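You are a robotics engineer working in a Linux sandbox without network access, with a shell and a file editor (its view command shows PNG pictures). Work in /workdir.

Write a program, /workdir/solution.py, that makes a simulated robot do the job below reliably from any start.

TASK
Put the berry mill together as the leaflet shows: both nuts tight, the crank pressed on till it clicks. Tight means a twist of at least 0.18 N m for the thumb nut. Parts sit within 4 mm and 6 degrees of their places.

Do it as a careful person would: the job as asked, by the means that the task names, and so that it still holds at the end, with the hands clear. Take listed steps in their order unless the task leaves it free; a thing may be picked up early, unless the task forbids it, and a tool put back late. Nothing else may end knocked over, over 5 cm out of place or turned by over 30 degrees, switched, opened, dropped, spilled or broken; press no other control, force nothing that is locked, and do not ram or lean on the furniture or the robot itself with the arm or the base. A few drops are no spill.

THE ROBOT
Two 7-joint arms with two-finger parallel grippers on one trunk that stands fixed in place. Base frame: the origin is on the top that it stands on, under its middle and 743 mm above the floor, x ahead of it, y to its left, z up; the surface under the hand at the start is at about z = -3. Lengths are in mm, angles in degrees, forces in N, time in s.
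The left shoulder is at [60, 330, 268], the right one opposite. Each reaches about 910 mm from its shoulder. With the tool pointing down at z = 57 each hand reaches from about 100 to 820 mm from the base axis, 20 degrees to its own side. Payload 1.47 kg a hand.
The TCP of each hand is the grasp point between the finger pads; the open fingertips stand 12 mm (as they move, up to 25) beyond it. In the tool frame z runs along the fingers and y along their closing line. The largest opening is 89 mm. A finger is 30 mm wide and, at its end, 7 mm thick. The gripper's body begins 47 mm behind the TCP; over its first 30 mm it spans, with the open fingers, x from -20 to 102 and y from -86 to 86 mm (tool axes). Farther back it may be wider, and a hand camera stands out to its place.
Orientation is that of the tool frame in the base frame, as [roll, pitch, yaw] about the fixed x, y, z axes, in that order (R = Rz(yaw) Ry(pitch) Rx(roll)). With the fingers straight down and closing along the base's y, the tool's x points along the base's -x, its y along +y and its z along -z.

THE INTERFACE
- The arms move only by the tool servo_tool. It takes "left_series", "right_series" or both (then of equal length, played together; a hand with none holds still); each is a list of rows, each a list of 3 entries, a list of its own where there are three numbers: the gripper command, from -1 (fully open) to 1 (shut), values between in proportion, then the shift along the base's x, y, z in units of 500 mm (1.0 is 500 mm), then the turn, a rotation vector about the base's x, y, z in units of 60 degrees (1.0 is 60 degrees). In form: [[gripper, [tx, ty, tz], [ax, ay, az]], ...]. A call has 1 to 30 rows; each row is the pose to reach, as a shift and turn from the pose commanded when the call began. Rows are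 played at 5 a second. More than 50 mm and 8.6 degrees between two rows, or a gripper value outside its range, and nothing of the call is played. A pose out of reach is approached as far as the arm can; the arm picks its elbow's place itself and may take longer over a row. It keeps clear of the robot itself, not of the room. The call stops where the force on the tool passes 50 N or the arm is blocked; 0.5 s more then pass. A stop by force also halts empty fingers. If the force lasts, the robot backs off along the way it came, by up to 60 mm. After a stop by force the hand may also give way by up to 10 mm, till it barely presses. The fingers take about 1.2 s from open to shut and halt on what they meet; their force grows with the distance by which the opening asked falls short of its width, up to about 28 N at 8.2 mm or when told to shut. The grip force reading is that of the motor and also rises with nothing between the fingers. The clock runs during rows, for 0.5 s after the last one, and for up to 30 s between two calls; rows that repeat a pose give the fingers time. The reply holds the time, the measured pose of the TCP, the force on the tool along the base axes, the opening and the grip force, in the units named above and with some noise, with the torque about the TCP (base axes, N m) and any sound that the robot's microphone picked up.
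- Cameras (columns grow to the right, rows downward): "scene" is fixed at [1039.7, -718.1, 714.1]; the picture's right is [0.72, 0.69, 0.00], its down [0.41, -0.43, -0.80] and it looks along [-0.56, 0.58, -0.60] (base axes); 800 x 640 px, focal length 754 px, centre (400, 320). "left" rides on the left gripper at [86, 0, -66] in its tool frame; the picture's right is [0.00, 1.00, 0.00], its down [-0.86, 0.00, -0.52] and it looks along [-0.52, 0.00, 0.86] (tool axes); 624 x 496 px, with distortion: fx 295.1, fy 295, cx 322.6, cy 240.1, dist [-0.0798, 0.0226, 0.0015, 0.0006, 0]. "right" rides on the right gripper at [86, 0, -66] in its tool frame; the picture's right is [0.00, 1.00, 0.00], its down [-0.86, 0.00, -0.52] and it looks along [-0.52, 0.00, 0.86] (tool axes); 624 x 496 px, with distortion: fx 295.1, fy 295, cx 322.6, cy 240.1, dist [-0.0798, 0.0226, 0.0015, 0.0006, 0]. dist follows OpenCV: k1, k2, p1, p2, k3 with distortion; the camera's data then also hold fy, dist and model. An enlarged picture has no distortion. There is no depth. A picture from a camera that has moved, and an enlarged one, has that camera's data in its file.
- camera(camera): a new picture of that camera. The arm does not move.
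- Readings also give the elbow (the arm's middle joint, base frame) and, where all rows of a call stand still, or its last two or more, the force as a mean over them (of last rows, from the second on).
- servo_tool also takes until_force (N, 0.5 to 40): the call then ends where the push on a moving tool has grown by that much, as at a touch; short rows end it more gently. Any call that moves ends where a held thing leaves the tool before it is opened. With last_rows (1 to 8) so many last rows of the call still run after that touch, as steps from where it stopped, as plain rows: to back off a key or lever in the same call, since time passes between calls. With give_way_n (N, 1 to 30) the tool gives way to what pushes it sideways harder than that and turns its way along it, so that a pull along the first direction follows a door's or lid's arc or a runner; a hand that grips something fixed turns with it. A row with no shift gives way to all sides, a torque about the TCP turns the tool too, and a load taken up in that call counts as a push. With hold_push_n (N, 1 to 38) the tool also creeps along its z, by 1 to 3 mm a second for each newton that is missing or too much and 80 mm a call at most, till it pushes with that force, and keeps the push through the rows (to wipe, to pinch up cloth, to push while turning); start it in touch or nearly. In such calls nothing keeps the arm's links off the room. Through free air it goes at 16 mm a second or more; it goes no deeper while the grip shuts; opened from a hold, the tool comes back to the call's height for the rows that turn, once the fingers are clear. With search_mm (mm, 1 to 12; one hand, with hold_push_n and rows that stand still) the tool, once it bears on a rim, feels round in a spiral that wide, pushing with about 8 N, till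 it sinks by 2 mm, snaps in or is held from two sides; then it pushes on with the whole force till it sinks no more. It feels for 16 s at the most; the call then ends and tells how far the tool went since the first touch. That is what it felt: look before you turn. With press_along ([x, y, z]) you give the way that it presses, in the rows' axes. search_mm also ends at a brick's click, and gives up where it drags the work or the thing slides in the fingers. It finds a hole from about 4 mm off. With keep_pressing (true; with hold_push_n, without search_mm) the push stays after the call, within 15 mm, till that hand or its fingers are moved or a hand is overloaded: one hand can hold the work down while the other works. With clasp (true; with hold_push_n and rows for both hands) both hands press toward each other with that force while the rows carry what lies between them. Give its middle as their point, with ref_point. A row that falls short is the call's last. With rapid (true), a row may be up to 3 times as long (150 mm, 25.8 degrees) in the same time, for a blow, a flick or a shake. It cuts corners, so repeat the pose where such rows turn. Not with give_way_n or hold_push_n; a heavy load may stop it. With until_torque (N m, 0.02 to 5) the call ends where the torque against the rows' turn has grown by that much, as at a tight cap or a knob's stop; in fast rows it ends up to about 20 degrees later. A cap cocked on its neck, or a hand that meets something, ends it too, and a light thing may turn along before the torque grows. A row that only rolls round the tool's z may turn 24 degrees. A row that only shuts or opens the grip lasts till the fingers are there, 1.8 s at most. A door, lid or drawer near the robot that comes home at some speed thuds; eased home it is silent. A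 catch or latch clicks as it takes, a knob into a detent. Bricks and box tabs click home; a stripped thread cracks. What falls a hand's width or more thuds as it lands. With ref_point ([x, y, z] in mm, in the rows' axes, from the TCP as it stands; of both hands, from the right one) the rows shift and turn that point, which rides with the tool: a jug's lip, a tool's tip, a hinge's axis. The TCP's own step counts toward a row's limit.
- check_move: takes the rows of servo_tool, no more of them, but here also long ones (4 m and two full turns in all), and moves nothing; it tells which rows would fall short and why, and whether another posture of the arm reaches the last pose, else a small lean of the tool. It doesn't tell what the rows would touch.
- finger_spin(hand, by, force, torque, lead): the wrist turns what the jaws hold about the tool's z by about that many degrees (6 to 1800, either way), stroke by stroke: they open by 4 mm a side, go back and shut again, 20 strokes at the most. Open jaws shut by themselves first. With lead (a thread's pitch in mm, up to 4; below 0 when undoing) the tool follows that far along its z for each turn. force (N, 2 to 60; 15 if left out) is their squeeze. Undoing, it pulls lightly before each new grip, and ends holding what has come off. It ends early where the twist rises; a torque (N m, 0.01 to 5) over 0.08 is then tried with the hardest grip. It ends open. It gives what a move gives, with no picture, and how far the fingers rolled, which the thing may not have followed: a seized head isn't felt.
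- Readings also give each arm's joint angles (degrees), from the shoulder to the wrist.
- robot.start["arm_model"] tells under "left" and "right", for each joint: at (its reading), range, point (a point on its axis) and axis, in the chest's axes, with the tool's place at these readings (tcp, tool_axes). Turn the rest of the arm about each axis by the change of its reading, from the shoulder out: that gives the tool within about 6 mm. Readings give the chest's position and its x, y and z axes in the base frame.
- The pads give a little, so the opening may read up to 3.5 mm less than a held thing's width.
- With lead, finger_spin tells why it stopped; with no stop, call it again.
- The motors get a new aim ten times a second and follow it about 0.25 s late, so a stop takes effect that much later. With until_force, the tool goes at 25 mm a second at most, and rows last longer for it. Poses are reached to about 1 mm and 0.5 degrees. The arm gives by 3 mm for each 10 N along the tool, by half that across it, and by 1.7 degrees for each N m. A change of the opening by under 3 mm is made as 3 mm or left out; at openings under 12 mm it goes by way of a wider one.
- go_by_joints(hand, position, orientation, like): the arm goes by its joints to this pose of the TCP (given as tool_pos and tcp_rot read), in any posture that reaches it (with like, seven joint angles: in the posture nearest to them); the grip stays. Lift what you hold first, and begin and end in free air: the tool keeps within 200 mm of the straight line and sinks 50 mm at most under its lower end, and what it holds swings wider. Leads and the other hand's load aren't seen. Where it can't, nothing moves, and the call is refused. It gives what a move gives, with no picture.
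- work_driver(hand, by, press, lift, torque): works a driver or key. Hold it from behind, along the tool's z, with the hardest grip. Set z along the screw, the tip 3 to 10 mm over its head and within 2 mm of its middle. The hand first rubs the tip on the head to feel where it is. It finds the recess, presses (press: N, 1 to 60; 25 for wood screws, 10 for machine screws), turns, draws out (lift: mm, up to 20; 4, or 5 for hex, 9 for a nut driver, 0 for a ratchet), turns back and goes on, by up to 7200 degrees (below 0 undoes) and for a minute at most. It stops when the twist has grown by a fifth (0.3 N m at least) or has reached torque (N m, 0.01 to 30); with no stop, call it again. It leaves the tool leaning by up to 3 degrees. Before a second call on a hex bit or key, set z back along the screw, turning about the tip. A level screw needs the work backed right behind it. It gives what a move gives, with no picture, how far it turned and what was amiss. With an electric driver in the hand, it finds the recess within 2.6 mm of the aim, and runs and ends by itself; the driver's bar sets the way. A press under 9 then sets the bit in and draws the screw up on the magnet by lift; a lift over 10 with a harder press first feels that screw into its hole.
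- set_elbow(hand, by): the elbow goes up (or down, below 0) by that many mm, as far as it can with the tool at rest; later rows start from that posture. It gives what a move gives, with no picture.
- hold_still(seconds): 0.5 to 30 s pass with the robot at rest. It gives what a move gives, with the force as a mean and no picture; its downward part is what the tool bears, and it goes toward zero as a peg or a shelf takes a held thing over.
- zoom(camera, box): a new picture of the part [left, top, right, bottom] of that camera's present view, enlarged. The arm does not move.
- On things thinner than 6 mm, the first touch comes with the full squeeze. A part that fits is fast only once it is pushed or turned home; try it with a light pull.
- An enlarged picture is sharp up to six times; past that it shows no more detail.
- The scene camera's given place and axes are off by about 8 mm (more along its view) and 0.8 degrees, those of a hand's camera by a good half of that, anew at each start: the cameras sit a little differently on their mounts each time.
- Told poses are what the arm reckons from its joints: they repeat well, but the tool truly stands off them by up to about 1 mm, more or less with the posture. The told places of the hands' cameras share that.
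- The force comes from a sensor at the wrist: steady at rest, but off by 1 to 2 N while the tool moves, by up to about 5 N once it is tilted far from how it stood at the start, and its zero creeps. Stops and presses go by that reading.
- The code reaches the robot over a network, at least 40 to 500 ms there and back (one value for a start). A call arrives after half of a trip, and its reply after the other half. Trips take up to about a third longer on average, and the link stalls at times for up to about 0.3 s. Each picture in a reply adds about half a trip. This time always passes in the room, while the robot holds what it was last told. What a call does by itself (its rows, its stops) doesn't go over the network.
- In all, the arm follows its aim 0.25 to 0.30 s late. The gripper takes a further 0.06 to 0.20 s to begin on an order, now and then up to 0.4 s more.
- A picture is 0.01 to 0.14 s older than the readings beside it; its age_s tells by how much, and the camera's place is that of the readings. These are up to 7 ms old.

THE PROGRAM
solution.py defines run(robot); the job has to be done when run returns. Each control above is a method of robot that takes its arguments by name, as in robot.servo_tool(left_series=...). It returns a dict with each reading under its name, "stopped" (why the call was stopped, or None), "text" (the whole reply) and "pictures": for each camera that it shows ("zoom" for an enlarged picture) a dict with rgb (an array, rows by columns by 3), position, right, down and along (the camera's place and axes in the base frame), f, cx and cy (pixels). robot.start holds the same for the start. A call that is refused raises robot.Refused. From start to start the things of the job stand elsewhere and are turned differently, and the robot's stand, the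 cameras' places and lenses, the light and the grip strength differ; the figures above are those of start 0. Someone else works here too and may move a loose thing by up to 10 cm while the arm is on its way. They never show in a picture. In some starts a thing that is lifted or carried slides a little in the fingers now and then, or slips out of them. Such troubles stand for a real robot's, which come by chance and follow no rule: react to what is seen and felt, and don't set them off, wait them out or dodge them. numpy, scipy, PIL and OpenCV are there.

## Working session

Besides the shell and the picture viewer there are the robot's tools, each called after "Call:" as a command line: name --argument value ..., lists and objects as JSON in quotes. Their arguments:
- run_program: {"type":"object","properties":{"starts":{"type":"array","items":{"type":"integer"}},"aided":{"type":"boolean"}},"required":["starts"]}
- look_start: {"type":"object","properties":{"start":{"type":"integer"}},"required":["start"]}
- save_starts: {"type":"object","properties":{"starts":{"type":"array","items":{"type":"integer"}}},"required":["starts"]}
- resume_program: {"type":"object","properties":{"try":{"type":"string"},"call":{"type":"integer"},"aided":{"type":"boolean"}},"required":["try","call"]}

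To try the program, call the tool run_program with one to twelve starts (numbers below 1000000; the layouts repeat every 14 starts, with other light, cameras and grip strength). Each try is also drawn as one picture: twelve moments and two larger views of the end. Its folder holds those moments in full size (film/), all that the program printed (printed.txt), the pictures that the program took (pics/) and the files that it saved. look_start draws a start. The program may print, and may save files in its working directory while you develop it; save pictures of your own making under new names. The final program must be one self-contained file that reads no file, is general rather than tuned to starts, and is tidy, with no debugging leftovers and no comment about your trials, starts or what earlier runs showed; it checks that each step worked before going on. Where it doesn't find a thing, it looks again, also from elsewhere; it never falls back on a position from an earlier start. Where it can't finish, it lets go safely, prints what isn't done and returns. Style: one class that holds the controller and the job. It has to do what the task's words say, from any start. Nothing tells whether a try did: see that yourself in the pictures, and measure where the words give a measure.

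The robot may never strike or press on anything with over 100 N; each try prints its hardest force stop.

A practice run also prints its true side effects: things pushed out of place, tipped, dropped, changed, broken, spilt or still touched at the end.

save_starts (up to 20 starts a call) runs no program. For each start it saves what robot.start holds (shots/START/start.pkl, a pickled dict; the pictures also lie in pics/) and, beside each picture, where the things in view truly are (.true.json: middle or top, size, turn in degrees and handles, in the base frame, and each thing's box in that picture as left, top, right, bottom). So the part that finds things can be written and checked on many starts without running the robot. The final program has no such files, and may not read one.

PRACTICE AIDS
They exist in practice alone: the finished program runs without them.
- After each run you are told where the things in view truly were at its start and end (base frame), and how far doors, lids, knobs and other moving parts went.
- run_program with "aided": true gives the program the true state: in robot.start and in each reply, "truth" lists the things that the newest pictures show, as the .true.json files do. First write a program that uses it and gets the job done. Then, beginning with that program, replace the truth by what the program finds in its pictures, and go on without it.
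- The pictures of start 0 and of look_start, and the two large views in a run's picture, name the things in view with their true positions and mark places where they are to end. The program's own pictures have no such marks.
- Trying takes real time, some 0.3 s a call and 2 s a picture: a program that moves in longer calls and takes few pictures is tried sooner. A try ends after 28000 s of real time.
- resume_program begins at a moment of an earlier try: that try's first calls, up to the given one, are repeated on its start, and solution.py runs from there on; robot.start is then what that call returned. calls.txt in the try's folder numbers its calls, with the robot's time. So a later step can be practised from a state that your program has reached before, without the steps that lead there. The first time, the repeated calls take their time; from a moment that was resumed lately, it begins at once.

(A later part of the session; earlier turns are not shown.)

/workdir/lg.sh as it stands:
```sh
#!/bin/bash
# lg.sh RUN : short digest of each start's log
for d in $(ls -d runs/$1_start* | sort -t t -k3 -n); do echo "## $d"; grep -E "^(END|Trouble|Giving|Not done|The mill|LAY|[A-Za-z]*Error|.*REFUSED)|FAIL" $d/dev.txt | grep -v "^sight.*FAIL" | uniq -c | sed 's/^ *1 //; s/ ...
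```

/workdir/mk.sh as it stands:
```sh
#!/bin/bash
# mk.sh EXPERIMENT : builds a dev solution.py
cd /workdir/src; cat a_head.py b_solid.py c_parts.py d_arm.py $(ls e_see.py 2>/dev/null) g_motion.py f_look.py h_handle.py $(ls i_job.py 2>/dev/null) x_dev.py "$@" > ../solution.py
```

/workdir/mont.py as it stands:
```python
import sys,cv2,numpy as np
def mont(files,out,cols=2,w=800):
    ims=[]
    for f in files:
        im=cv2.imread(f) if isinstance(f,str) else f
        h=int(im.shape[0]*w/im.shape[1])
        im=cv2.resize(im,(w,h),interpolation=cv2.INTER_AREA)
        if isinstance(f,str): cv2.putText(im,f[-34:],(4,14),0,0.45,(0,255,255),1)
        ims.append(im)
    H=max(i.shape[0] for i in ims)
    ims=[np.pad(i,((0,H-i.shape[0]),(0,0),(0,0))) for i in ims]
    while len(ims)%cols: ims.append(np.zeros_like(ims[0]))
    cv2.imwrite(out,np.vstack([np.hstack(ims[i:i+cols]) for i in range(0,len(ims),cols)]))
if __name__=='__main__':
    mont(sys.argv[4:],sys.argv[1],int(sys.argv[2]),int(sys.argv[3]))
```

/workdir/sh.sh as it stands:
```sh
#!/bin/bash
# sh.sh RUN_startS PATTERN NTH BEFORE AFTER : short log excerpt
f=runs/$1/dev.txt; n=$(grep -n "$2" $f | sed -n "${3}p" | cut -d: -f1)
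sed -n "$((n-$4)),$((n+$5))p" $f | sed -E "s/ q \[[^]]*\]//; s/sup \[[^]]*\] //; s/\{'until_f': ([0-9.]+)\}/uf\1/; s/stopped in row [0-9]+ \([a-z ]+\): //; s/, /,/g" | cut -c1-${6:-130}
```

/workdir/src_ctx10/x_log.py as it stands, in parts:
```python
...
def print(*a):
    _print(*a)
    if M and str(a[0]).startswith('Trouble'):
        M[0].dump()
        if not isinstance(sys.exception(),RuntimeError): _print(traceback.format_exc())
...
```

View /workdir/runs/047_start2822/film.png

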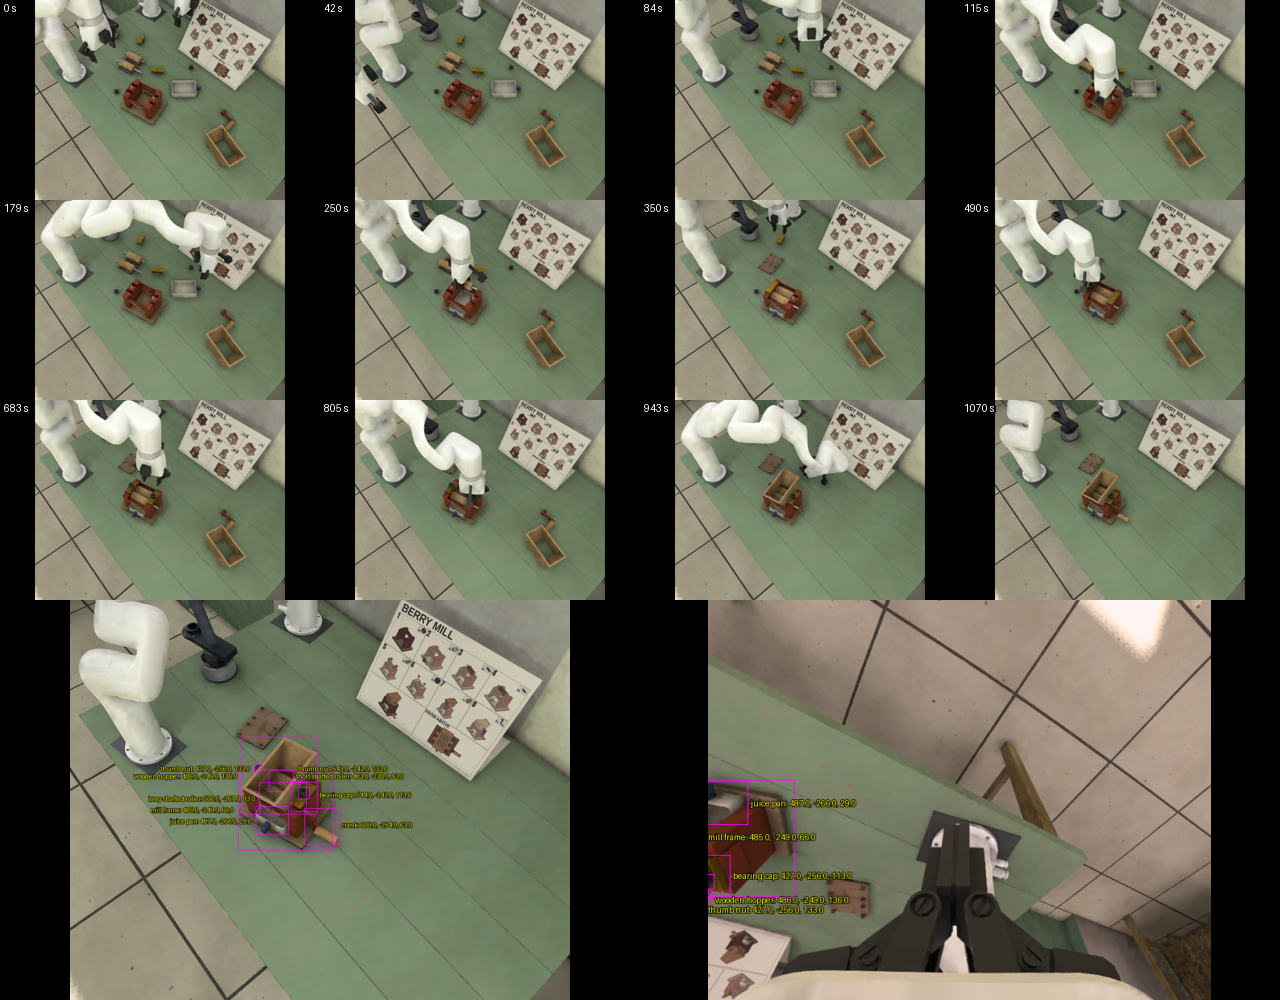

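```bash
cd /workdir && export OMP_NUM_THREADS=1 && cat > endchk.py <<'E'
# usage: lines "start: name x y z yaw; ..." on stdin ; frame first
import sys,numpy as np
for line in sys.stdin:
    if not line.strip(): continue
    s,rest=line.split(':');it=[p.split() for p in rest.split(';')]
    f=np.array(it[0][1:],float);a=np.radians(f[3]);R=np.array([[np.cos(a),np.sin(a),0],[-np.sin(a),np.cos(a),0],[0,0,1]])
    print(s,' '.join(f"{p[0]}{np.round(R@(np.array(p[1:4],float)-f[:3])).astype(int).tolist()}".replace(' ','')+(f"y{(float(p[4])-f[3]+45)%90-45:.0f}" if len(p)>4 else '') for p in it[1:]))
E
python endchk.py <<'E'
2821: f 356 104 68 41; pan 367 90 30 41; L 379 97 96 -49; S 342 120 96 131; cap 311 65 116 41; cap 401 144 116 41; hop 356 105 140 -139; nut 310 65 137; nut 402 144 137; cr 462 169 65
2822: f 485 -249 66 7; pan 487 -266 29 6; L 500 -267 93 -83; S 483 -230 93 -83; cap 427 -256 113 -173; cap 544 -242 113 7; hop 486 -249 136 -173; nut 543 -242 133; nut 427 -256 133; cr 605 -254 63
2823: f 288 -108 65 -115; pan 273 -101 29 -115; L 265 -110 93 155; S 307 -115 93 -25; cap 264 -161 112 65; cap 312 -55 112 -115; hop 288 -107 136 -115; nut 313 -54 133; nut 264 -161 133; cr 220 -207 62
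2824: f 149 70 62 106; pan 165 75 27 106; S 131 64 89 -164; cap 133 125 108 -74; cap 165 14 108 -74; hop 149 70 131 -74; nut 134 125 128; nut 165 15 128; cr 136 186 59
2825: f 525 -68 65 170; pan 528 -52 30 170; L 516 -46 92 80; S 522 -87 92 -100; cap 469 -57 111 169; cap 582 -78 111 169; hop 526 -68 134 170; nut 581 -78 131; nut 468 -57 131; cr 414 -28 63
2826: f 444 -199 62 -83; pan 425 -201 26 -83; L 426 -214 90 -173; cap 452 -257 109 -83; cap 437 -141 109 -83; hop 445 -200 133 -83; nut 451 -257 130; nut 437 -141 130; cr 439 -319 59
2827: f 502 -194 62 142; pan 513 -180 24 142; L 505 -169 91 52; S 491 -211 91 52; cap 551 -231 111 -38; cap 454 -156 111 142; hop 503 -193 136 142; nut 453 -156 133; nut 551 -231 133; cr 416 -101 59
2828: f 405 66 64 -68; pan 390 59 28 -68; L 392 47 91 -158; S 424 74 91 22; cap 384 119 110 112; cap 427 12 110 -68; hop 406 66 133 -68; nut 427 12 131; nut 383 120 131; cr 431 -51 61
E
grep -n -i "refus" runs/047_start2822/calls.txt | head; cat res.sh; cat src/x_log.py | head -60
```

```text
2821 pan[-1,-18,-38]y0 L[13,-20,28]y0 S[0,21,28]y0 cap[-60,0,48]y0 cap[60,1,48]y0 hop[1,1,72]y0 nut[-60,1,69] nut[61,0,69] cr[123,-20,-3]
2822 pan[0,-17,-37]y-1 L[13,-20,27]y0 S[0,19,27]y0 cap[-58,0,47]y0 cap[59,0,47]y0 hop[1,0,70]y0 nut[58,0,67] nut[-58,0,67] cr[118,-20,-3]
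2823 pan[0,-17,-36]y0 L[12,-20,28]y0 S[-2,20,28]y0 cap[58,1,47]y0 cap[-58,-1,47]y0 hop[-1,0,71]y0 nut[-60,0,68] nut[58,1,68] cr[118,-20,-3]
2824 pan[0,-17,-35]y0 S[-1,19,27]y0 cap[57,0,46]y0 cap[-58,0,46]y0 hop[0,0,69]y0 nut[57,-1,66] nut[-57,0,66] cr[115,-19,-3]
2825 pan[0,-16,-35]y0 L[13,-20,27]y0 S[0,19,27]y0 cap[57,-1,46]y-1 cap[-58,0,46]y-1 hop[-1,0,69]y0 nut[-57,0,66] nut[58,-1,66] cr[116,-20,-2]
2826 pan[0,-19,-36]y0 L[13,-20,28]y0 cap[59,1,47]y0 cap[-58,0,47]y0 hop[1,1,71]y0 nut[58,0,68] nut[-58,0,68] cr[118,-20,-3]
2827 pan[0,-18,-38]y0 L[13,-22,29]y0 S[-2,20,29]y0 cap[-61,-1,49]y0 cap[61,0,49]y0 hop[0,-1,74]y0 nut[62,0,71] nut[-61,-1,71] cr[125,-20,-3]
2828 pan[1,-17,-36]y0 L[13,-19,27]y0 S[0,21,27]y0 cap[-57,0,46]y0 cap[58,0,46]y0 hop[0,1,69]y0 nut[58,0,67] nut[-58,0,67] cr[118,-20,-3]
#!/bin/bash
# res.sh RUN_startS CALL [FIRST_STEP] [LAST_STEP] : dev build that resumes from st/CALL.pkl
cd /workdir; ./mk.sh x_log.py $EXTRA; cat >> solution.py <<F

def run(robot):
    st,pics=Un(open('/workdir/runs/$1/st/$2.pkl','rb')).load()
    m=Log(robot);now=m.now;raws=st.pop('raws',[]);m.__dict__.update(st);m.now=now;robot.start['pictures']=pics;m.t0=time.time();M.append(m);m.lastraw=dict(truth=None);m.tstep=now['time_s']
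    try:
        if not m.keep_clear or ${3:-0}<0: m.persist(m.place_frame,attempts=5)
        for kind,seats in STEPS[max(${3:-0},0):${4:-99}]: m.persist(m.fit,kind,seats)
        if ${4:-99}>9: m.persist(m.press_crank,attempts=4);m.stand_clear();print('The mill is put together.')
    except Exception: print(traceback.format_exc());builtins.print('CRASH')
    m.stamp('end')
F
import traceback,resource,sys
class Log(Dev):
    T=None;nchk=0
    def call(s,control,**k):
        s.ncall=getattr(s,'ncall',0)+1;t=time.time()
        if s.now['time_s']-getattr(s,'tstep',0)>900: s.tstep=s.now['time_s'];raise TimeoutError('step too long')
        try: r=MillBuilder.call(s,control,**k)
        except s.robot.Refused as e: print(s.ncall,'REFUSED',control,e,np.round(k.get('position',0)),np.round(k.get('like',0)));raise
        except RuntimeError: s.line(control,k,s.now);raise
        s.simt=getattr(s,'simt',0)+time.time()-t
        if control!='zoom': s.line(control,k,r)
        return r
    def line(s,control,k,r):
        h=k.get('hand') or ('left' if 'left_series' in k else 'right')
        print(' .',s.ncall,control[:5],{a[:7]:(np.round(b,1).tolist() if isinstance(b,list) else b) for a,b in k.items() if 'series' not in a and a not in('position','orientation','like','hand')} or '','STOP' if r['stopped'] else '',h[0],r[h+'_tool_pos'],'F',r[h+'_force'],'w',r[h+'_grip_width'],'q',np.round(r[h+'_joint angles']).astype(int).tolist(),'DEV%d'%np.abs(s.joints(h)-k['like']).max() if 'like' in k and np.abs(s.joints(h)-k['like']).max()>6 else '',[l.split('; the commanded')[0].replace('the force on the tool changed by as much as was asked','touch') for l in r['text'].split('\n') if not l.startswith(('left','right','time','chest','stops so','fingers rolled','strokes'))] or '')
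    def look(s,camera,*a):
        v=MillBuilder.look(s,camera,*a);p=dict(s.now['pictures']['zoom']);p['rgb']=cv2.imencode('.png',p['rgb'])[1]
        s.lastraw=dict(camera=camera,picture=p,mount=s.mounts[camera],balls=np.vstack([s.figure(h,loaded=False) for h in HANDS]),table=v.table,truth=s.now.get('truth'),tool={h:s.tool(h) for h in HANDS},width={h:s.width(h) for h in HANDS},call=s.ncall)
        v.raw=s.lastraw;return v
    def err(s,kind,place):
        c=apply(place,build(kind.solids,s.scale).middle);T=[t for t in s.lastraw['truth'] or [] if NAMES.get(t['name']) is kind]
        if not T: return f'at {c.round(1)}'
        t=min(T,key=lambda t:np.linalg.norm(c-t['centre']));ax=place[:3,0]
        dy=(bearing(ax)-t['yaw']+45)%90-45
        return f"err {(c-t['centre']).round(1)} yaw {dy:.1f} tilt {t['tilt']}"
    def keep(s,tag,kind,before,after,without=None,**more):
        os.makedirs('chk',exist_ok=True);s.nchk+=1
        pickle.dump(dict(tag=tag,raw=s.lastraw,kind=kind.name,before=before,after=after,scale=s.scale,table=s.table,leaf=(s.leaflet.place,s.leaflet.scale),others=[(t.kind.name,t.place) for t in s.things if t is not without and not t.lost],**more),open(f'chk/{s.nchk:03}.pkl','wb'));return f'#{s.nchk}'
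    def wrap(s,name,hand,thing,*a):
        b=thing.place;SC.clear();res='ok'
        try: return getattr(MillBuilder,name)(s,hand,*a)
        except RuntimeError as e: res='FAIL '+str(e);raise
        finally: print(name,s.keep(name,thing.kind,b,thing.place,thing,hand=hand),thing.kind.name,res,'moved %.1f %.1f'%apart(b,thing.place),'sup',np.round(SC.get('sup',[]),2).tolist()[-6:],'agr',np.round(SC.get('agr',[0])[-1],2),s.err(thing.kind,thing.place))
    def sight(s,h,t,sp): return s.wrap('sight',h,t,t,sp)
    def check_hold(s,h): return s.wrap('check_hold',h,s.load[h])
    def go_round(s,*a):
        for h in MillBuilder.go_round(s,*a):
            if getattr(s,'seating',None): t=s.seating;SC.clear()
            try: yield h
            finally:
                if getattr(s,'seating',None): print('seatview',s.keep('seat',t.kind,t.place,t.place,t),'lost',t.lost,s.off(t))
    def off(s,t): return gap(np.eye(4),inverse(s.frame.place@s.sized(t.seats[len(t.seats)//2]))@t.place).round(1)
    def check_seat(s,t,h=None):
        s.seating=t
        try: r=MillBuilder.check_seat(s,t,h)
        finally: s.seating=None
        print('check_seat',t.kind.name,'ok' if r else 'FAIL','sup',np.round(SC.get('sup',[]),2).tolist()[-6:],'off',s.off(t),s.err(t.kind,t.place));return r
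    def check_neighbours(s,h):
        SC.clear()
        try: MillBuilder.check_neighbours(s,h)
        finally: print('neigh',s.keep('neigh',FRAME,s.frame.place,s.frame.place),[round(float(a),2) for a,b in SC.get('agr',[]) if b>.8])
    def candidates(s,kind,view,spot,*a):
        r=MillBuilder.candidates(s,kind,view,spot,*a)
        if view not in s.views: print('close',s.keep('close',kind,pose(spot),r[0].place if r else pose(spot),level=a[0]),kind.name,[(round(float(x.rating),2),x.flips) for x in r[:4]],s.err(kind,r[0].place) if r else spot.round())
        return r
    def examine(s,kind,guess,d):
        r=MillBuilder.examine(s,kind,guess,d)
        if r.place is not None and (d or r.rating<SURE): print('examine',s.keep('exam',kind,guess,r.place),kind.name,'%.2f'%r.rating,s.err(kind,r.place),'up',r.place[2,:3].round(2),'bottom %.1f'%(bottom(build(kind.solids,s.scale),r.place)-s.table))
        return r
    def glide(s,h,*a,**k):
```

```bash
cd /workdir && ./mk.sh x_log.py
```

```text
(no output)
```

Call:
run_program --starts '[2822,2823,2829,2830,2831,2832]' --aided true

```text
start 2822: the program ran to its end; ended at 1152 s after 477 calls; force stops 0; side effects: none; picture: runs/048_start2822/film.png
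truly, at the start (base frame, mm): mill frame middle [491.0, -247.0, 66.0], turned 8.0 degrees; juice pan middle [603.0, -43.0, 15.0], turned 129.0 degrees; long-shafted roller middle [277.0, -122.0, 24.0], turned -84.0 degrees; short-shafted roller middle [255.0, -56.0, 24.0], turned -84.0 degrees; bearing cap middle [412.0, -42.0, 12.0], turned -56.0 degrees; bearing cap middle [189.0, 75.0, 12.0], turned 18.0 degrees; wooden hopper middle [912.0, -210.0, 41.0], turned -112.0 degrees; thumb nut middle [329.0, -276.0, 6.0], turned -137.0 degrees; thumb nut middle [540.0, 95.0, 6.0], turned 21.0 degrees; crank middle [851.0, -69.0, 9.0], turned -6.0 degrees; leaflet middle [613.0, 232.0, 127.0], turned -7.0 degrees; roller cradle middle [259.0, -91.0, 8.0], turned 6.0 degrees
truly, at the end (base frame, mm): mill frame middle [480.0, -250.0, 66.0], turned 7.0 degrees; juice pan middle [481.0, -266.0, 29.0], turned 7.0 degrees; long-shafted roller middle [494.0, -268.0, 93.0], turned -83.0 degrees; short-shafted roller middle [478.0, -230.0, 93.0], turned -83.0 degrees; bearing cap middle [422.0, -257.0, 113.0], turned -173.0 degrees; bearing cap middle [539.0, -243.0, 113.0], turned 7.0 degrees; wooden hopper middle [481.0, -250.0, 136.0], turned 7.0 degrees; thumb nut middle [538.0, -243.0, 133.0], turned -19.0 degrees; thumb nut middle [421.0, -257.0, 133.0], turned 91.0 degrees; crank middle [600.0, -255.0, 63.0], turned -85.0 degrees

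start 2823: the program ran to its end; ended at 1213 s after 556 calls; force stops 0; side effects: none; picture: runs/048_start2823/film.png
truly, at the start (base frame, mm): mill frame middle [157.0, -66.0, 65.0], turned -108.0 degrees; juice pan middle [373.0, -201.0, 15.0], turned 122.0 degrees; long-shafted roller middle [189.0, 137.0, 24.0], turned -164.0 degrees; short-shafted roller middle [251.0, 169.0, 24.0], turned -164.0 degrees; bearing cap middle [337.0, 155.0, 11.0], turned -19.0 degrees; bearing cap middle [429.0, 63.0, 11.0], turned -158.0 degrees; wooden hopper middle [189.0, -540.0, 41.0], turned 178.0 degrees; thumb nut middle [489.0, -35.0, 6.0], turned 18.0 degrees; thumb nut middle [270.0, -112.0, 6.0], turned 98.0 degrees; crank middle [256.0, -379.0, 9.0], turned -73.0 degrees; leaflet middle [620.0, -234.0, 131.0], turned -107.0 degrees; roller cradle middle [216.0, 159.0, 8.0], turned -74.0 degrees
truly, at the end (base frame, mm): mill frame middle [283.0, -102.0, 65.0], turned -119.0 degrees; juice pan middle [267.0, -94.0, 29.0], turned -120.0 degrees; bearing cap middle [255.0, -154.0, 112.0], turned 61.0 degrees; bearing cap middle [311.0, -50.0, 112.0], turned -118.0 degrees; wooden hopper middle [283.0, -103.0, 136.0], turned -119.0 degrees; thumb nut middle [311.0, -50.0, 133.0], turned -127.0 degrees; thumb nut middle [255.0, -154.0, 133.0], turned -58.0 degrees; crank middle [209.0, -197.0, 62.0], turned -25.0 degrees

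start 2829: the program ran to its end; ended at 1092 s after 483 calls; force stops 0; side effects: none; picture: runs/048_start2829/film.png
truly, at the start (base frame, mm): mill frame middle [244.0, 314.0, 67.0], turned -94.0 degrees; juice pan middle [155.0, 69.0, 16.0], turned -151.0 degrees; long-shafted roller middle [355.0, 517.0, 25.0], turned -163.0 degrees; short-shafted roller middle [417.0, 551.0, 25.0], turned -163.0 degrees; bearing cap middle [401.0, 161.0, 13.0], turned 166.0 degrees; bearing cap middle [106.0, 477.0, 13.0], turned 139.0 degrees; wooden hopper middle [286.0, -164.0, 42.0], turned 142.0 degrees; thumb nut middle [515.0, 546.0, 7.0], turned -178.0 degrees; thumb nut middle [399.0, 259.0, 7.0], turned 128.0 degrees; crank middle [546.0, 14.0, 10.0], turned -108.0 degrees; roller cradle middle [382.0, 540.0, 9.0], turned -73.0 degrees; leaflet middle [636.0, 297.0, 125.0], turned -89.0 degrees
truly, at the end (base frame, mm): mill frame middle [328.0, 333.0, 67.0], turned -143.0 degrees; juice pan middle [318.0, 346.0, 30.0], turned -143.0 degrees; long-shafted roller middle [307.0, 341.0, 94.0], turned 127.0 degrees; short-shafted roller middle [340.0, 317.0, 94.0], turned 127.0 degrees; bearing cap middle [375.0, 367.0, 114.0], turned -143.0 degrees; bearing cap middle [282.0, 297.0, 114.0], turned 38.0 degrees; wooden hopper middle [329.0, 333.0, 137.0], turned -143.0 degrees; thumb nut middle [375.0, 368.0, 134.0], turned 27.0 degrees; thumb nut middle [281.0, 297.0, 134.0], turned -40.0 degrees; crank middle [222.0, 276.0, 64.0], turned 119.0 degrees; roller cradle middle [383.0, 540.0, 9.0], turned -73.0 degrees; front wall middle [201.0, -903.0, 64.0], turned -92.0 degrees; back wall middle [262.0, -905.0, 64.0], turned -92.0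 degrees

start 2830: the program ran to its end; ended at 1065 s after 441 calls; force stops 0; side effects: none; picture: runs/048_start2830/film.png
truly, at the start (base frame, mm): mill frame middle [482.0, -92.0, 63.0], turned 94.0 degrees; juice pan middle [342.0, 125.0, 10.0], turned -15.0 degrees; long-shafted roller middle [755.0, 61.0, 19.0], turned 53.0 degrees; short-shafted roller middle [723.0, -5.0, 19.0], turned 53.0 degrees; bearing cap middle [668.0, -223.0, 6.0], turned 8.0 degrees; bearing cap middle [749.0, -131.0, 6.0], turned 136.0 degrees; wooden hopper middle [136.0, 7.0, 37.0], turned 175.0 degrees; thumb nut middle [650.0, -309.0, 1.0], turned 115.0 degrees; thumb nut middle [676.0, -134.0, 1.0], turned 77.0 degrees; crank middle [270.0, -92.0, 4.0], turned 169.0 degrees; leaflet middle [535.0, -443.0, 118.0], turned 175.0 degrees
truly, at the end (base frame, mm): mill frame middle [483.0, -92.0, 63.0], turned 94.0 degrees; juice pan middle [501.0, -90.0, 25.0], turned 94.0 degrees; long-shafted roller middle [503.0, -78.0, 92.0], turned 5.0 degrees; short-shafted roller middle [463.0, -94.0, 92.0], turned -176.0 degrees; bearing cap middle [488.0, -154.0, 112.0], turned -86.0 degrees; bearing cap middle [479.0, -30.0, 112.0], turned 94.0 degrees; wooden hopper middle [483.0, -93.0, 137.0], turned 94.0 degrees; thumb nut middle [478.0, -31.0, 134.0], turned -5.0 degrees; thumb nut middle [488.0, -154.0, 134.0], turned -137.0 degrees; crank middle [494.0, 34.0, 60.0], turned 4.0 degrees

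start 2831: the program ran to its end; ended at 1112 s after 445 calls; force stops 0; side effects: none; picture: runs/048_start2831/film.png
truly, at the start (base frame, mm): mill frame middle [427.0, 68.0, 59.0], turned 50.0 degrees; juice pan middle [138.0, 161.0, 9.0], turned 24.0 degrees; long-shafted roller middle [545.0, 431.0, 18.0], turned 154.0 degrees; short-shafted roller middle [612.0, 414.0, 18.0], turned 154.0 degrees; bearing cap middle [553.0, 212.0, 5.0], turned 30.0 degrees; bearing cap middle [313.0, 350.0, 5.0], turned -37.0 degrees; wooden hopper middle [95.0, -130.0, 35.0], turned -169.0 degrees; thumb nut middle [571.0, 563.0, 0.0], turned -45.0 degrees; thumb nut middle [689.0, 211.0, 0.0], turned -51.0 degrees; crank middle [229.0, -34.0, 3.0], turned -125.0 degrees; leaflet middle [725.0, 39.0, 118.0], turned -134.0 degrees
truly, at the end (base frame, mm): mill frame middle [378.0, 111.0, 59.0], turned 46.0 degrees; juice pan middle [390.0, 100.0, 23.0], turned 46.0 degrees; long-shafted roller middle [401.0, 107.0, 87.0], turned -43.0 degrees; short-shafted roller middle [364.0, 125.0, 87.0], turned 136.0 degrees; bearing cap middle [338.0, 68.0, 106.0], turned 46.0 degrees; bearing cap middle [418.0, 153.0, 106.0], turned -134.0 degrees; wooden hopper middle [379.0, 112.0, 129.0], turned -134.0 degrees; thumb nut middle [338.0, 69.0, 127.0], turned -29.0 degrees; thumb nut middle [419.0, 154.0, 127.0], turned -25.0 degrees; crank middle [474.0, 184.0, 56.0], turned -45.0 degrees

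start 2832: the program ran to its end; ended at 975 s after 415 calls; force stops 0; side effects: none; picture: runs/048_start2832/film.png
truly, at the start (base frame, mm): mill frame middle [390.0, -177.0, 69.0], turned 30.0 degrees; juice pan middle [418.0, -416.0, 16.0], turned -27.0 degrees; long-shafted roller middle [140.0, -88.0, 25.0], turned -114.0 degrees; short-shafted roller middle [155.0, -17.0, 25.0], turned -114.0 degrees; bearing cap middle [317.0, 168.0, 13.0], turned -113.0 degrees; bearing cap middle [271.0, -2.0, 13.0], turned 38.0 degrees; wooden hopper middle [565.0, -656.0, 43.0], turned -133.0 degrees; thumb nut middle [292.0, 54.0, 7.0], turned -59.0 degrees; thumb nut middle [218.0, 144.0, 7.0], turned -16.0 degrees; crank middle [511.0, -287.0, 10.0], turned -54.0 degrees; leaflet middle [648.0, -6.0, 129.0], turned -45.0 degrees
truly, at the end (base frame, mm): mill frame middle [390.0, -177.0, 69.0], turned 31.0 degrees; juice pan middle [398.0, -192.0, 31.0], turned 31.0 degrees; long-shafted roller middle [411.0, -188.0, 97.0], turned -60.0 degrees; short-shafted roller middle [379.0, -159.0, 97.0], turned 120.0 degrees; bearing cap middle [442.0, -146.0, 117.0], turned -149.0 degrees; bearing cap middle [338.0, -207.0, 117.0], turned 31.0 degrees; wooden hopper middle [391.0, -177.0, 141.0], turned -149.0 degrees; thumb nut middle [337.0, -207.0, 138.0], turned 24.0 degrees; crank middle [507.0, -133.0, 66.0], turned -61.0 degrees
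```

```bash
cd /workdir && ./lg.sh 048 150
```

```text
## runs/048_start2822
Trouble: the left arm was stopped on its way.
Trouble: the cap is not where it was.
LAY crank [475. -40.   9.] [0. 1. 0.]
412 REFUSED go_by_joints it found no way there; nothing moved [451. -20. 140.] [ 28.  45.   0.  70.  20. 105.  26.]
SHORT FAIL right [10.3  2.3] [ 635. -252.  107.]
END pan[-1,0,1] lon[-2,0,0] sho[0,0,0] cap[0,0,1] cap[1,0,1] hop[1,0,0] nut[0,0,1] nut[-1,0,1] cra[1,0,0]y-2
The mill is put together.
## runs/048_start2823
LAY pan [580. 192.  -2.] [0. 0. 1.]
LAY nut [ 445. -135.   -2.] [0. 0. 1.]
Trouble: the hopper is not where it was.
Trouble: the crank does not go into its seat.
LAY crank [404.  60.   9.] [0. 1. 0.]
END pan[1,-1,3]y-1 lon[-2,0,1] sho[0,-1,1] cap[0,1,0] cap[0,-1,0]y1 hop[1,0,1] nut[0,-1,2] nut[0,1,2] cra[1,1,0]y4
The mill is put together.
## runs/048_start2829
LAY nut [400.   0.  -1.] [0. 0. 1.]
LAY pan [214.  34.  -1.] [0. 0. 1.]
Trouble: the nut is not where it was.
END pan[0,0,2] lon[-2,1,0] sho[0,0,0] cap[1,1,0] cap[0,1,0]y1 hop[-1,1,0] nut[0,0,1] nut[0,0,1] cra[1,2,0]y-8
The mill is put together.
## runs/048_start2830
LAY long roller [445. 210.  10.] [0. 0. 1.]
SHORT FAIL left [10.7  1.1] [493.  55. 106.]
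END pan[1,-1,3] lon[-2,0,0]y1 sho[-1,-1,0] cap[-1,-1,0] cap[0,0,0] hop[-1,0,0] nut[0,1,2] nut[-1,-1,2] cra[1,1,0]
The mill is put together.
## runs/048_start2831
END pan[0,0,3] lon[-1,1,1]y1 sho[0,0,1] cap[0,-1,1] cap[-1,0,1] hop[1,0,0] nut[1,0,2] nut[1,0,2] cra[1,2,0]y-1
The mill is put together.
## runs/048_start2832
SHORT FAIL left [10.5  0.9] [ 522. -124.  113.]
END pan[-1,0,2] lon[-2,0,0]y-1 sho[0,1,0]y-1 cap[0,0,0] cap[1,1,0] hop[1,-1,-1] nut[0,2,1] nut[0,0,1] cra[1,-2,0]y-2
The mill is put together.
```

```bash
cd /workdir && n=$(grep -n "stopped on its way" runs/048_start2822/dev.txt | cut -d: -f1); sed -n "$((n-7)),$((n+5))p" runs/048_start2822/dev.txt | cut -c1-330; echo; ./sh.sh 048_start2823 "crank does not go" 1 42 1 150; ./sh.sh 048_start2823 "hopper is not where" 1 2 4 150;  ./sh.sh 048_start2829 "nut is not where" 1 2 4 150; ./sh.sh 048_start2822 "cap is not where" 1 2 4 150
```

```text
 . 4 go_by   l [304.9, 188.7, 553.0] F [0.2, 0.1, -0.2] w 88.8 q [27, -20, 2, 80, 1, 120, -1]  
 . 5 go_by   r [150.4, -77.3, 369.2] F [0.1, 0.0, 0.4] w 88.8 q [64, -49, 1, 136, 6, 84, -25]  
 . 7 go_by   r [529.7, -282.8, 369.2] F [0.3, 0.6, 0.7] w 88.8 q [4, -9, -1, 107, 5, 73, -28]  
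 . 9 go_by   r [627.3, -310.4, 332.6] F [0.5, 0.2, 0.5] w 88.8 q [1, 17, -1, 79, 4, 82, 120]  
 . 11 go_by   r [389.7, -550.2, 347.8] F [0.2, 0.2, 0.5] w 88.8 q [-34, -17, -1, 115, 2, 81, 60]  
 . 12 go_by   r [140.7, -551.4, 266.7] F [0.0, 0.5, 0.8] w 88.8 q [-68, -50, -1, 150, -1, 80, 1]  
 . 13 go_by  STOP l [290.5, 170.4, 533.4] F [0.2, 0.1, 0.1] w 88.8 q [28, -25, 4, 88, 2, 115, 0] DEV46 ['the left forearm leant on something, up to 25 N', 'stopped (left hand): the arm was blocked']
Trouble: the left arm was stopped on its way.
 . 17 go_by   l [324.2, 183.2, 611.7] F [0.2, -0.1, -0.7] w 88.8 q [19, -10, 8, 58, 1, 127, 34]  ['the left forearm leant on something, up to 11 N']
 . 18 go_by   l [353.9, 160.5, 577.9] F [0.6, -0.1, 0.4] w 88.8 q [22, -5, 7, 60, 0, 125, -1] DEV7 
 . 19 go_by   r [195.7, -250.3, 369.8] F [0.0, 0.4, 0.6] w 88.8 q [-5, -69, 20, 136, 9, 106, 66]  
 . 21 go_by   r [543.6, -329.8, 369.8] F [0.1, 0.0, 0.8] w 88.8 q [-1, -8, 1, 105, 0, 72, 0]  
 . 23 go_by   r [627.8, -310.3, 332.6] F [-0.3, -0.2, 0.5] w 88.8 q [2, 17, -2, 79, 4, 82, 120]  

sight #123 crank ok moved 0.7 0.1 agr [0.94 0.75] err [ 0.9 -2.4  0. ] yaw -0.6 tilt 90
 . 452 servo   r [262.7,-410.3,28.8] F [0.1,-0.5,0.1] w 20.8  
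 . 453 servo uf9  r [262.5,-410.5,48.4] F [0.4,-0.4,-0.6] w 20.8  
 . 454 servo   r [292.6,-401.3,144.6] F [0.4,-0.3,-0.6] w 20.8  
check_hold #124 crank ok moved 2.3 2.0 agr [0.9 0.8] err [ 0.7 -2.2  0.2] yaw -0.8 tilt 90
 . 456 go_by   r [229.5,-274.9,122.0] F [0.2,-0.1,-0.4] w 20.8  
begin right cost 1.8 open 26 z [-0.73  0.07 -0.68]
sight #125 frame ok moved 1.0 0.3 agr [1.   0.13] err [0.9 1.3 0.4] yaw 0.5 tilt 0
check_hold #126 crank ok moved 1.4 1.0 agr [0.78 0.78] err [ 1.8 -0.2 -0.2] yaw -1.5 tilt 89
 . 459 servo   r [236.7,-260.7,64.9] F [0.1,-0.3,-0.5] w 20.8  
sight #127 frame ok moved 2.6 0.8 agr [1.   0.08] err [2.1 3.5 0.4] yaw -0.2 tilt 0
check_hold #128 crank ok moved 0.8 0.5 agr [0.79 0.77] err [ 3.1 -0.8 -0.1] yaw -1.6 tilt 89
 . 462 servo uf4  r [236.6,-257.6,64.8] F [0.3,-0.2,-0.5] w 20.8  
 . 463 servo uf4  r [244.1,-243.2,64.4] F [0.3,-0.5,-0.3] w 20.8  
 . 464 servo uf3.0 STOP r [246.5,-239.5,64.4] F [-0.3,-1.0,-0.3] w 20.8  ['touch']
 . 465 servo uf3.0 STOP r [246.4,-239.5,64.2] F [-0.4,-0.5,-0.4] w 20.8  ['touch']
 . 466 servo uf3.0 STOP r [246.1,-239.5,64.4] F [-0.2,-0.5,-0.4] w 20.8  ['touch']
 . 467 servo uf3.0 STOP r [246.1,-239.5,64.2] F [0.1,-0.6,-0.6] w 20.8  ['touch']
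 . 468 servo {'hold_pu': 5,'search_': 4,'press_a': [0.5,0.9,-0.0]}  r [243.4,-236.7,64.1] F [-2.2,-6.6,-2.5] w 20.8  ['the right tool went since the f
 . 469 servo   r [231.6,-273.7,122.2] F [0.4,-0.4,-0.9] w 20.8  
 . 470 servo   r [237.1,-257.5,64.7] F [-0.1,-0.3,-0.5] w 20.8  
sight #129 frame ok moved 0.1 0.1 agr [1.   0.08] err [2.1 2.4 0.4] yaw -0.2 tilt 0
check_hold #130 crank ok moved 2.3 1.9 agr [0.8  0.78] err [ 3.5 -0.9  0.9] yaw -0.1 tilt 92
 . 473 servo uf4  r [237.2,-257.7,65.6] F [0.6,-0.1,-0.6] w 20.8  
 . 474 servo uf4  r [245.1,-243.9,64.8] F [0.1,-0.6,-0.9] w 20.8  
 . 475 servo uf3.0 STOP r [246.7,-240.2,65.0] F [-0.1,-1.5,-0.5] w 20.8  ['touch']
 . 476 servo uf3.0 STOP r [246.7,-240.3,65.5] F [-0.3,-1.1,0.0] w 20.8  ['touch']
 . 477 servo uf3.0 STOP r [246.6,-240.2,65.2] F [0.0,-1.2,-0.1] w 20.8  ['touch']
 . 478 servo uf3.0 STOP r [246.6,-240.2,64.8] F [-0.4,-1.5,-0.3] w 20.8  ['touch']
 . 479 servo {'hold_pu': 5,'search_': 4,'press_a': [0.5,0.9,-0.0]} STOP r [258.7,-227.8,65.0] F [-0.2,-1.3,-0.3] w 20.8  ['the right tool went since t
 . 480 servo   r [229.4,-270.7,121.7] F [0.5,-0.4,-0.7] w 20.8  
 . 481 servo   r [236.6,-258.4,64.7] F [0.0,-0.4,-0.7] w 20.8  
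sight #131 frame ok moved 0.7 0.5 agr [0.96 0.09] err [2.4 3.  0.4] yaw -0.6 tilt 0
check_hold #132 crank ok moved 1.2 2.0 agr [0.79 0.77] err [ 3.6 -0.6  0.6] yaw -1.7 tilt 93
 . 484 servo uf4  r [235.6,-257.3,64.4] F [0.4,-0.1,-0.5] w 20.8  
 . 485 servo uf4  r [243.4,-243.1,63.6] F [0.1,-0.3,-0.5] w 20.8  
 . 486 servo uf3.0 STOP r [245.4,-238.6,63.9] F [0.4,-0.7,-0.6] w 20.8  ['touch']
 . 487 servo uf3.0 STOP r [245.4,-238.6,63.5] F [0.0,-0.8,-0.5] w 20.8  ['touch']
 . 488 servo uf3.0 STOP r [245.5,-238.7,63.7] F [0.0,-1.0,-0.8] w 20.8  ['touch']
 . 489 servo uf3.0 STOP r [245.9,-238.8,63.3] F [0.3,-0.9,-0.4] w 20.8  ['touch']
 . 490 servo {'hold_pu': 5,'search_': 4,'press_a': [0.5,0.9,-0.0]}  r [242.7,-236.9,63.4] F [-1.2,-4.6,-2.1] w 20.4  ['the right tool went since the f
 . 491 servo   r [230.2,-270.2,122.5] F [0.6,0.0,-0.6] w 20.4  
Trouble: the crank does not go into its seat.
LAY crank [404.  60.   9.] [0. 1. 0.]
sight #106 hopper ok moved 0.2 0.1 agr [0.95 0.99] err [ 0.4 -0.8  0. ] yaw -0.2 tilt 0
 . 408 servo   r [229.2,-561.6,143.0] F [0.3,-0.4,0.0] w 33.6  
sight #107 hopper FAIL the hopper is not where it was moved 0.0 0.0 agr [0.18 0.92] err [-65.6  43.2   0. ] yaw 1.8 tilt 0
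Trouble: the hopper is not where it was.
 . 410 servo   r [228.0,-576.5,201.6] F [0.1,-0.2,-0.3] w 33.6  
 . 415 go_by   r [303.0,-650.8,280.6] F [0.1,-0.5,-0.2] w 33.6  
close #108 hopper [(0.84,0),(0.21,2),(0.15,1),(0.13,1)] err [ 0.7 -1.7 -0.2] yaw -0.5 tilt 0
sight #79 nut ok moved 0.4 0.7 agr [0.97 1.  ] err [-0.1 -0.8 -0.4] yaw 40.7 tilt 0
 . 271 servo uf8  l [399.5,-2.2,28.5] F [0.4,-0.1,-0.2] w 50.0  
sight #80 nut FAIL the nut is not where it was moved 0.2 0.0 agr [0.85 1.  ] err [ 24.9 -92.8  -0.6] yaw 43.7 tilt 0
Trouble: the nut is not where it was.
 . 273 servo   l [399.4,-2.6,148.1] F [0.5,0.0,-0.5] w 50.0  
close #81 nut [(0.81,0),(0.49,2),(0.38,1)] err [-0.3 -0.7 -0.5] yaw -3.2 tilt 0
 . 279 go_by   l [427.3,103.1,154.6] F [0.5,-0.1,-0.1] w 50.0  
sight #43 cap ok moved 0.6 0.1 agr [0.98 1.  ] err [ 0.5  0.4 -0.5] yaw 0.1 tilt 0
 . 181 servo uf8  r [412.0,-42.0,40.0] F [0.1,0.1,0.6] w 51.5  
sight #44 cap FAIL the cap is not where it was moved 0.6 0.0 agr [0.14 1.  ] err [-97.5   7.4  -1.1] yaw -3.9 tilt 0
Trouble: the cap is not where it was.
 . 183 servo   r [412.4,-41.1,161.2] F [0.2,0.3,0.7] w 51.5  
close #45 cap [(0.75,0),(0.36,1),(0.36,1),(0.29,2)] err [-0.  -0.6 -0.9] yaw -0.3 tilt 0
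 . 189 go_by   r [578.7,-72.6,178.4] F [0.2,-0.1,0.7] w 51.5  
```

```bash
cd /workdir && grep -c "leant" runs/*/dev.txt | grep -v ":0" ; grep -h "leant" runs/0[2-4]*/dev.txt | cut -c1-220 | tail -12; head -30 runs/048_start2822/dev.txt | cut -c1-170; ls runs/048_start2822 runs/048_start2822/pics | head -30
```

```text
runs/032_start148/dev.txt:2
runs/048_start2822/dev.txt:2
 . 120 go_by  STOP l [-127.7, 196.8, 598.7] F [0.2, -0.5, -0.1] w 88.9 q [65, -20, 74, 59, -25, 146, -56] DEV15 ['the left upper arm leant on something, up to 67 N', 'hardest press of base, trunk or arm so far: 32 N', 's
 . 127 go_by   l [101.8, 176.6, 640.4] F [0.2, -0.3, 0.0] w 88.9 q [104, -22, 0, 58, -22, 145, -14]  ['the left upper arm leant on something, up to 8 N', 'hardest press of base, trunk or arm so far: 32 N']
 . 13 go_by  STOP l [290.5, 170.4, 533.4] F [0.2, 0.1, 0.1] w 88.8 q [28, -25, 4, 88, 2, 115, 0] DEV46 ['the left forearm leant on something, up to 25 N', 'stopped (left hand): the arm was blocked']
 . 17 go_by   l [324.2, 183.2, 611.7] F [0.2, -0.1, -0.7] w 88.8 q [19, -10, 8, 58, 1, 127, 34]  ['the left forearm leant on something, up to 11 N']
 . 4 go_by   l [304.9, 188.7, 553.0] F [0.2, 0.1, -0.2] w 88.8 q [27, -20, 2, 80, 1, 120, -1]  
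 . 5 go_by   r [150.4, -77.3, 369.2] F [0.1, 0.0, 0.4] w 88.8 q [64, -49, 1, 136, 6, 84, -25]  
 . 7 go_by   r [529.7, -282.8, 369.2] F [0.3, 0.6, 0.7] w 88.8 q [4, -9, -1, 107, 5, 73, -28]  
 . 9 go_by   r [627.3, -310.4, 332.6] F [0.5, 0.2, 0.5] w 88.8 q [1, 17, -1, 79, 4, 82, 120]  
 . 11 go_by   r [389.7, -550.2, 347.8] F [0.2, 0.2, 0.5] w 88.8 q [-34, -17, -1, 115, 2, 81, 60]  
 . 12 go_by   r [140.7, -551.4, 266.7] F [0.0, 0.5, 0.8] w 88.8 q [-68, -50, -1, 150, -1, 80, 1]  
 . 13 go_by  STOP l [290.5, 170.4, 533.4] F [0.2, 0.1, 0.1] w 88.8 q [28, -25, 4, 88, 2, 115, 0] DEV46 ['the left forearm leant on something, up to 25 N', 'stopped (left 
Trouble: the left arm was stopped on its way.
 . 17 go_by   l [324.2, 183.2, 611.7] F [0.2, -0.1, -0.7] w 88.8 q [19, -10, 8, 58, 1, 127, 34]  ['the left forearm leant on something, up to 11 N']
 . 18 go_by   l [353.9, 160.5, 577.9] F [0.6, -0.1, 0.4] w 88.8 q [22, -5, 7, 60, 0, 125, -1] DEV7 
 . 19 go_by   r [195.7, -250.3, 369.8] F [0.0, 0.4, 0.6] w 88.8 q [-5, -69, 20, 136, 9, 106, 66]  
 . 21 go_by   r [543.6, -329.8, 369.8] F [0.1, 0.0, 0.8] w 88.8 q [-1, -8, 1, 105, 0, 72, 0]  
 . 23 go_by   r [627.8, -310.3, 332.6] F [-0.3, -0.2, 0.5] w 88.8 q [2, 17, -2, 79, 4, 82, 120]  
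 . 25 go_by   r [388.9, -550.1, 348.9] F [0.7, -0.2, 0.8] w 88.8 q [-34, -17, -1, 114, 2, 81, 60]  
 . 26 go_by   r [140.6, -551.4, 266.5] F [0.2, 0.2, 0.6] w 88.8 q [-68, -50, -1, 150, -1, 80, 1]  
 . 27 go_by   l [242.9, 170.5, 369.7] F [0.1, -0.5, -0.1] w 88.8 q [15, -57, 17, 136, 10, 89, 27]  
 . 29 go_by   l [450.0, 237.5, 369.5] F [0.3, -0.4, 0.4] w 88.8 q [-27, -18, 27, 111, 20, 86, -92]  
 . 31 go_by   l [559.0, 58.1, 332.6] F [0.3, -0.1, 0.4] w 88.8 q [30, 17, 0, 78, -3, 83, -120]  
== measure_mill  | call 32 t 52.9 real 55 sim 51 cpu 5 MB 224
 . 33 go_by   l [555.8, -61.6, 270.6] F [0.8, -0.1, 1.2] w 88.8 q [37, 30, 0, 69, 5, 78, -9]  
 . 34 go_by   l [525.2, -174.3, 200.9] F [0.9, 0.0, 0.6] w 88.8 q [44, 44, -2, 59, 16, 74, 101]  
 . 37 go_by   l [591.1, -36.9, 268.9] F [0.6, -0.1, 0.3] w 88.8 q [32, 32, 0, 68, 8, 76, 117]  
 . 40 go_by   l [623.6, -44.1, 341.9] F [0.8, -0.4, 0.5] w 88.8 q [32, 38, -3, 48, 12, 84, 137]  
 . 43 go_by   l [500.9, -256.0, 230.2] F [0.1, -0.6, 0.1] w 88.8 q [52, 52, 3, 42, -4, 75, 7]  
 . 46 go_by   l [353.5, 159.8, 578.0] F [0.2, -0.2, 0.0] w 88.8 q [33, -5, -2, 60, 0, 125, 0]  
 . 47 go_by   r [366.4, -497.7, 264.1] F [0.3, 0.2, 0.4] w 88.8 q [-28, -27, 0, 138, 0, 67, -5]  
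 . 48 go_by   r [514.4, -233.7, 219.8] F [0.3, 0.1, 0.2] w 88.8 q [11, -5, 1, 126, 2, 53, -12]  
 . 51 go_by   r [506.1, -69.6, 268.8] F [0.2, 0.1, 0.6] w 88.8 q [33, 6, 1, 103, -10, 69, -95]  
 . 54 go_by   r [629.0, -257.3, 347.7] F [0.1, 0.4, 0.6] w 88.8 q [12, 19, 0, 74, -10, 86, -8]  
 . 55 go_by   r [632.9, -489.1, 409.2] F [0.3, 0.3, 0.8] w 88.8 q [-10, 31, -1, 46, -11, 102, 79]  
runs/048_start2822:
calls.txt
chk
dev.txt
film
film.png
pics
printed.txt
solution.py
st

runs/048_start2822/pics:
000_left.json
000_left.png
000_right.json
000_right.png
000_scene.json
000_scene.png
001_zoom.json
001_zoom.png
002_zoom.json
002_zoom.png
003_zoom.json
003_zoom.png
007_zoom.json
007_zoom.png
010_zoom.json
010_zoom.png
013_zoom.json
013_zoom.png
```

```bash
cd /workdir; ls runs/048_start2822/film; python - <<'E'
import cv2,glob
from mont import mont
f=sorted(glob.glob('runs/048_start2822/film/*'))
ims=[cv2.imread(p) for p in ['runs/048_start2822/pics/000_scene.png','runs/048_start2822/pics/000_left.png','runs/048_start2822/pics/000_right.png']+sorted(glob.glob('runs/048_start2822/pics/*zoom.png'))[6:9]]
mont(ims,'v/a.png',3,560)
E
```

```text
00_0s.png
01_35s.png
02_78s.png
03_128s.png
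04_184s.png
05_264s.png
06_367s.png
07_509s.png
08_713s.png
09_838s.png
10_990s.png
11_1152s.png
```

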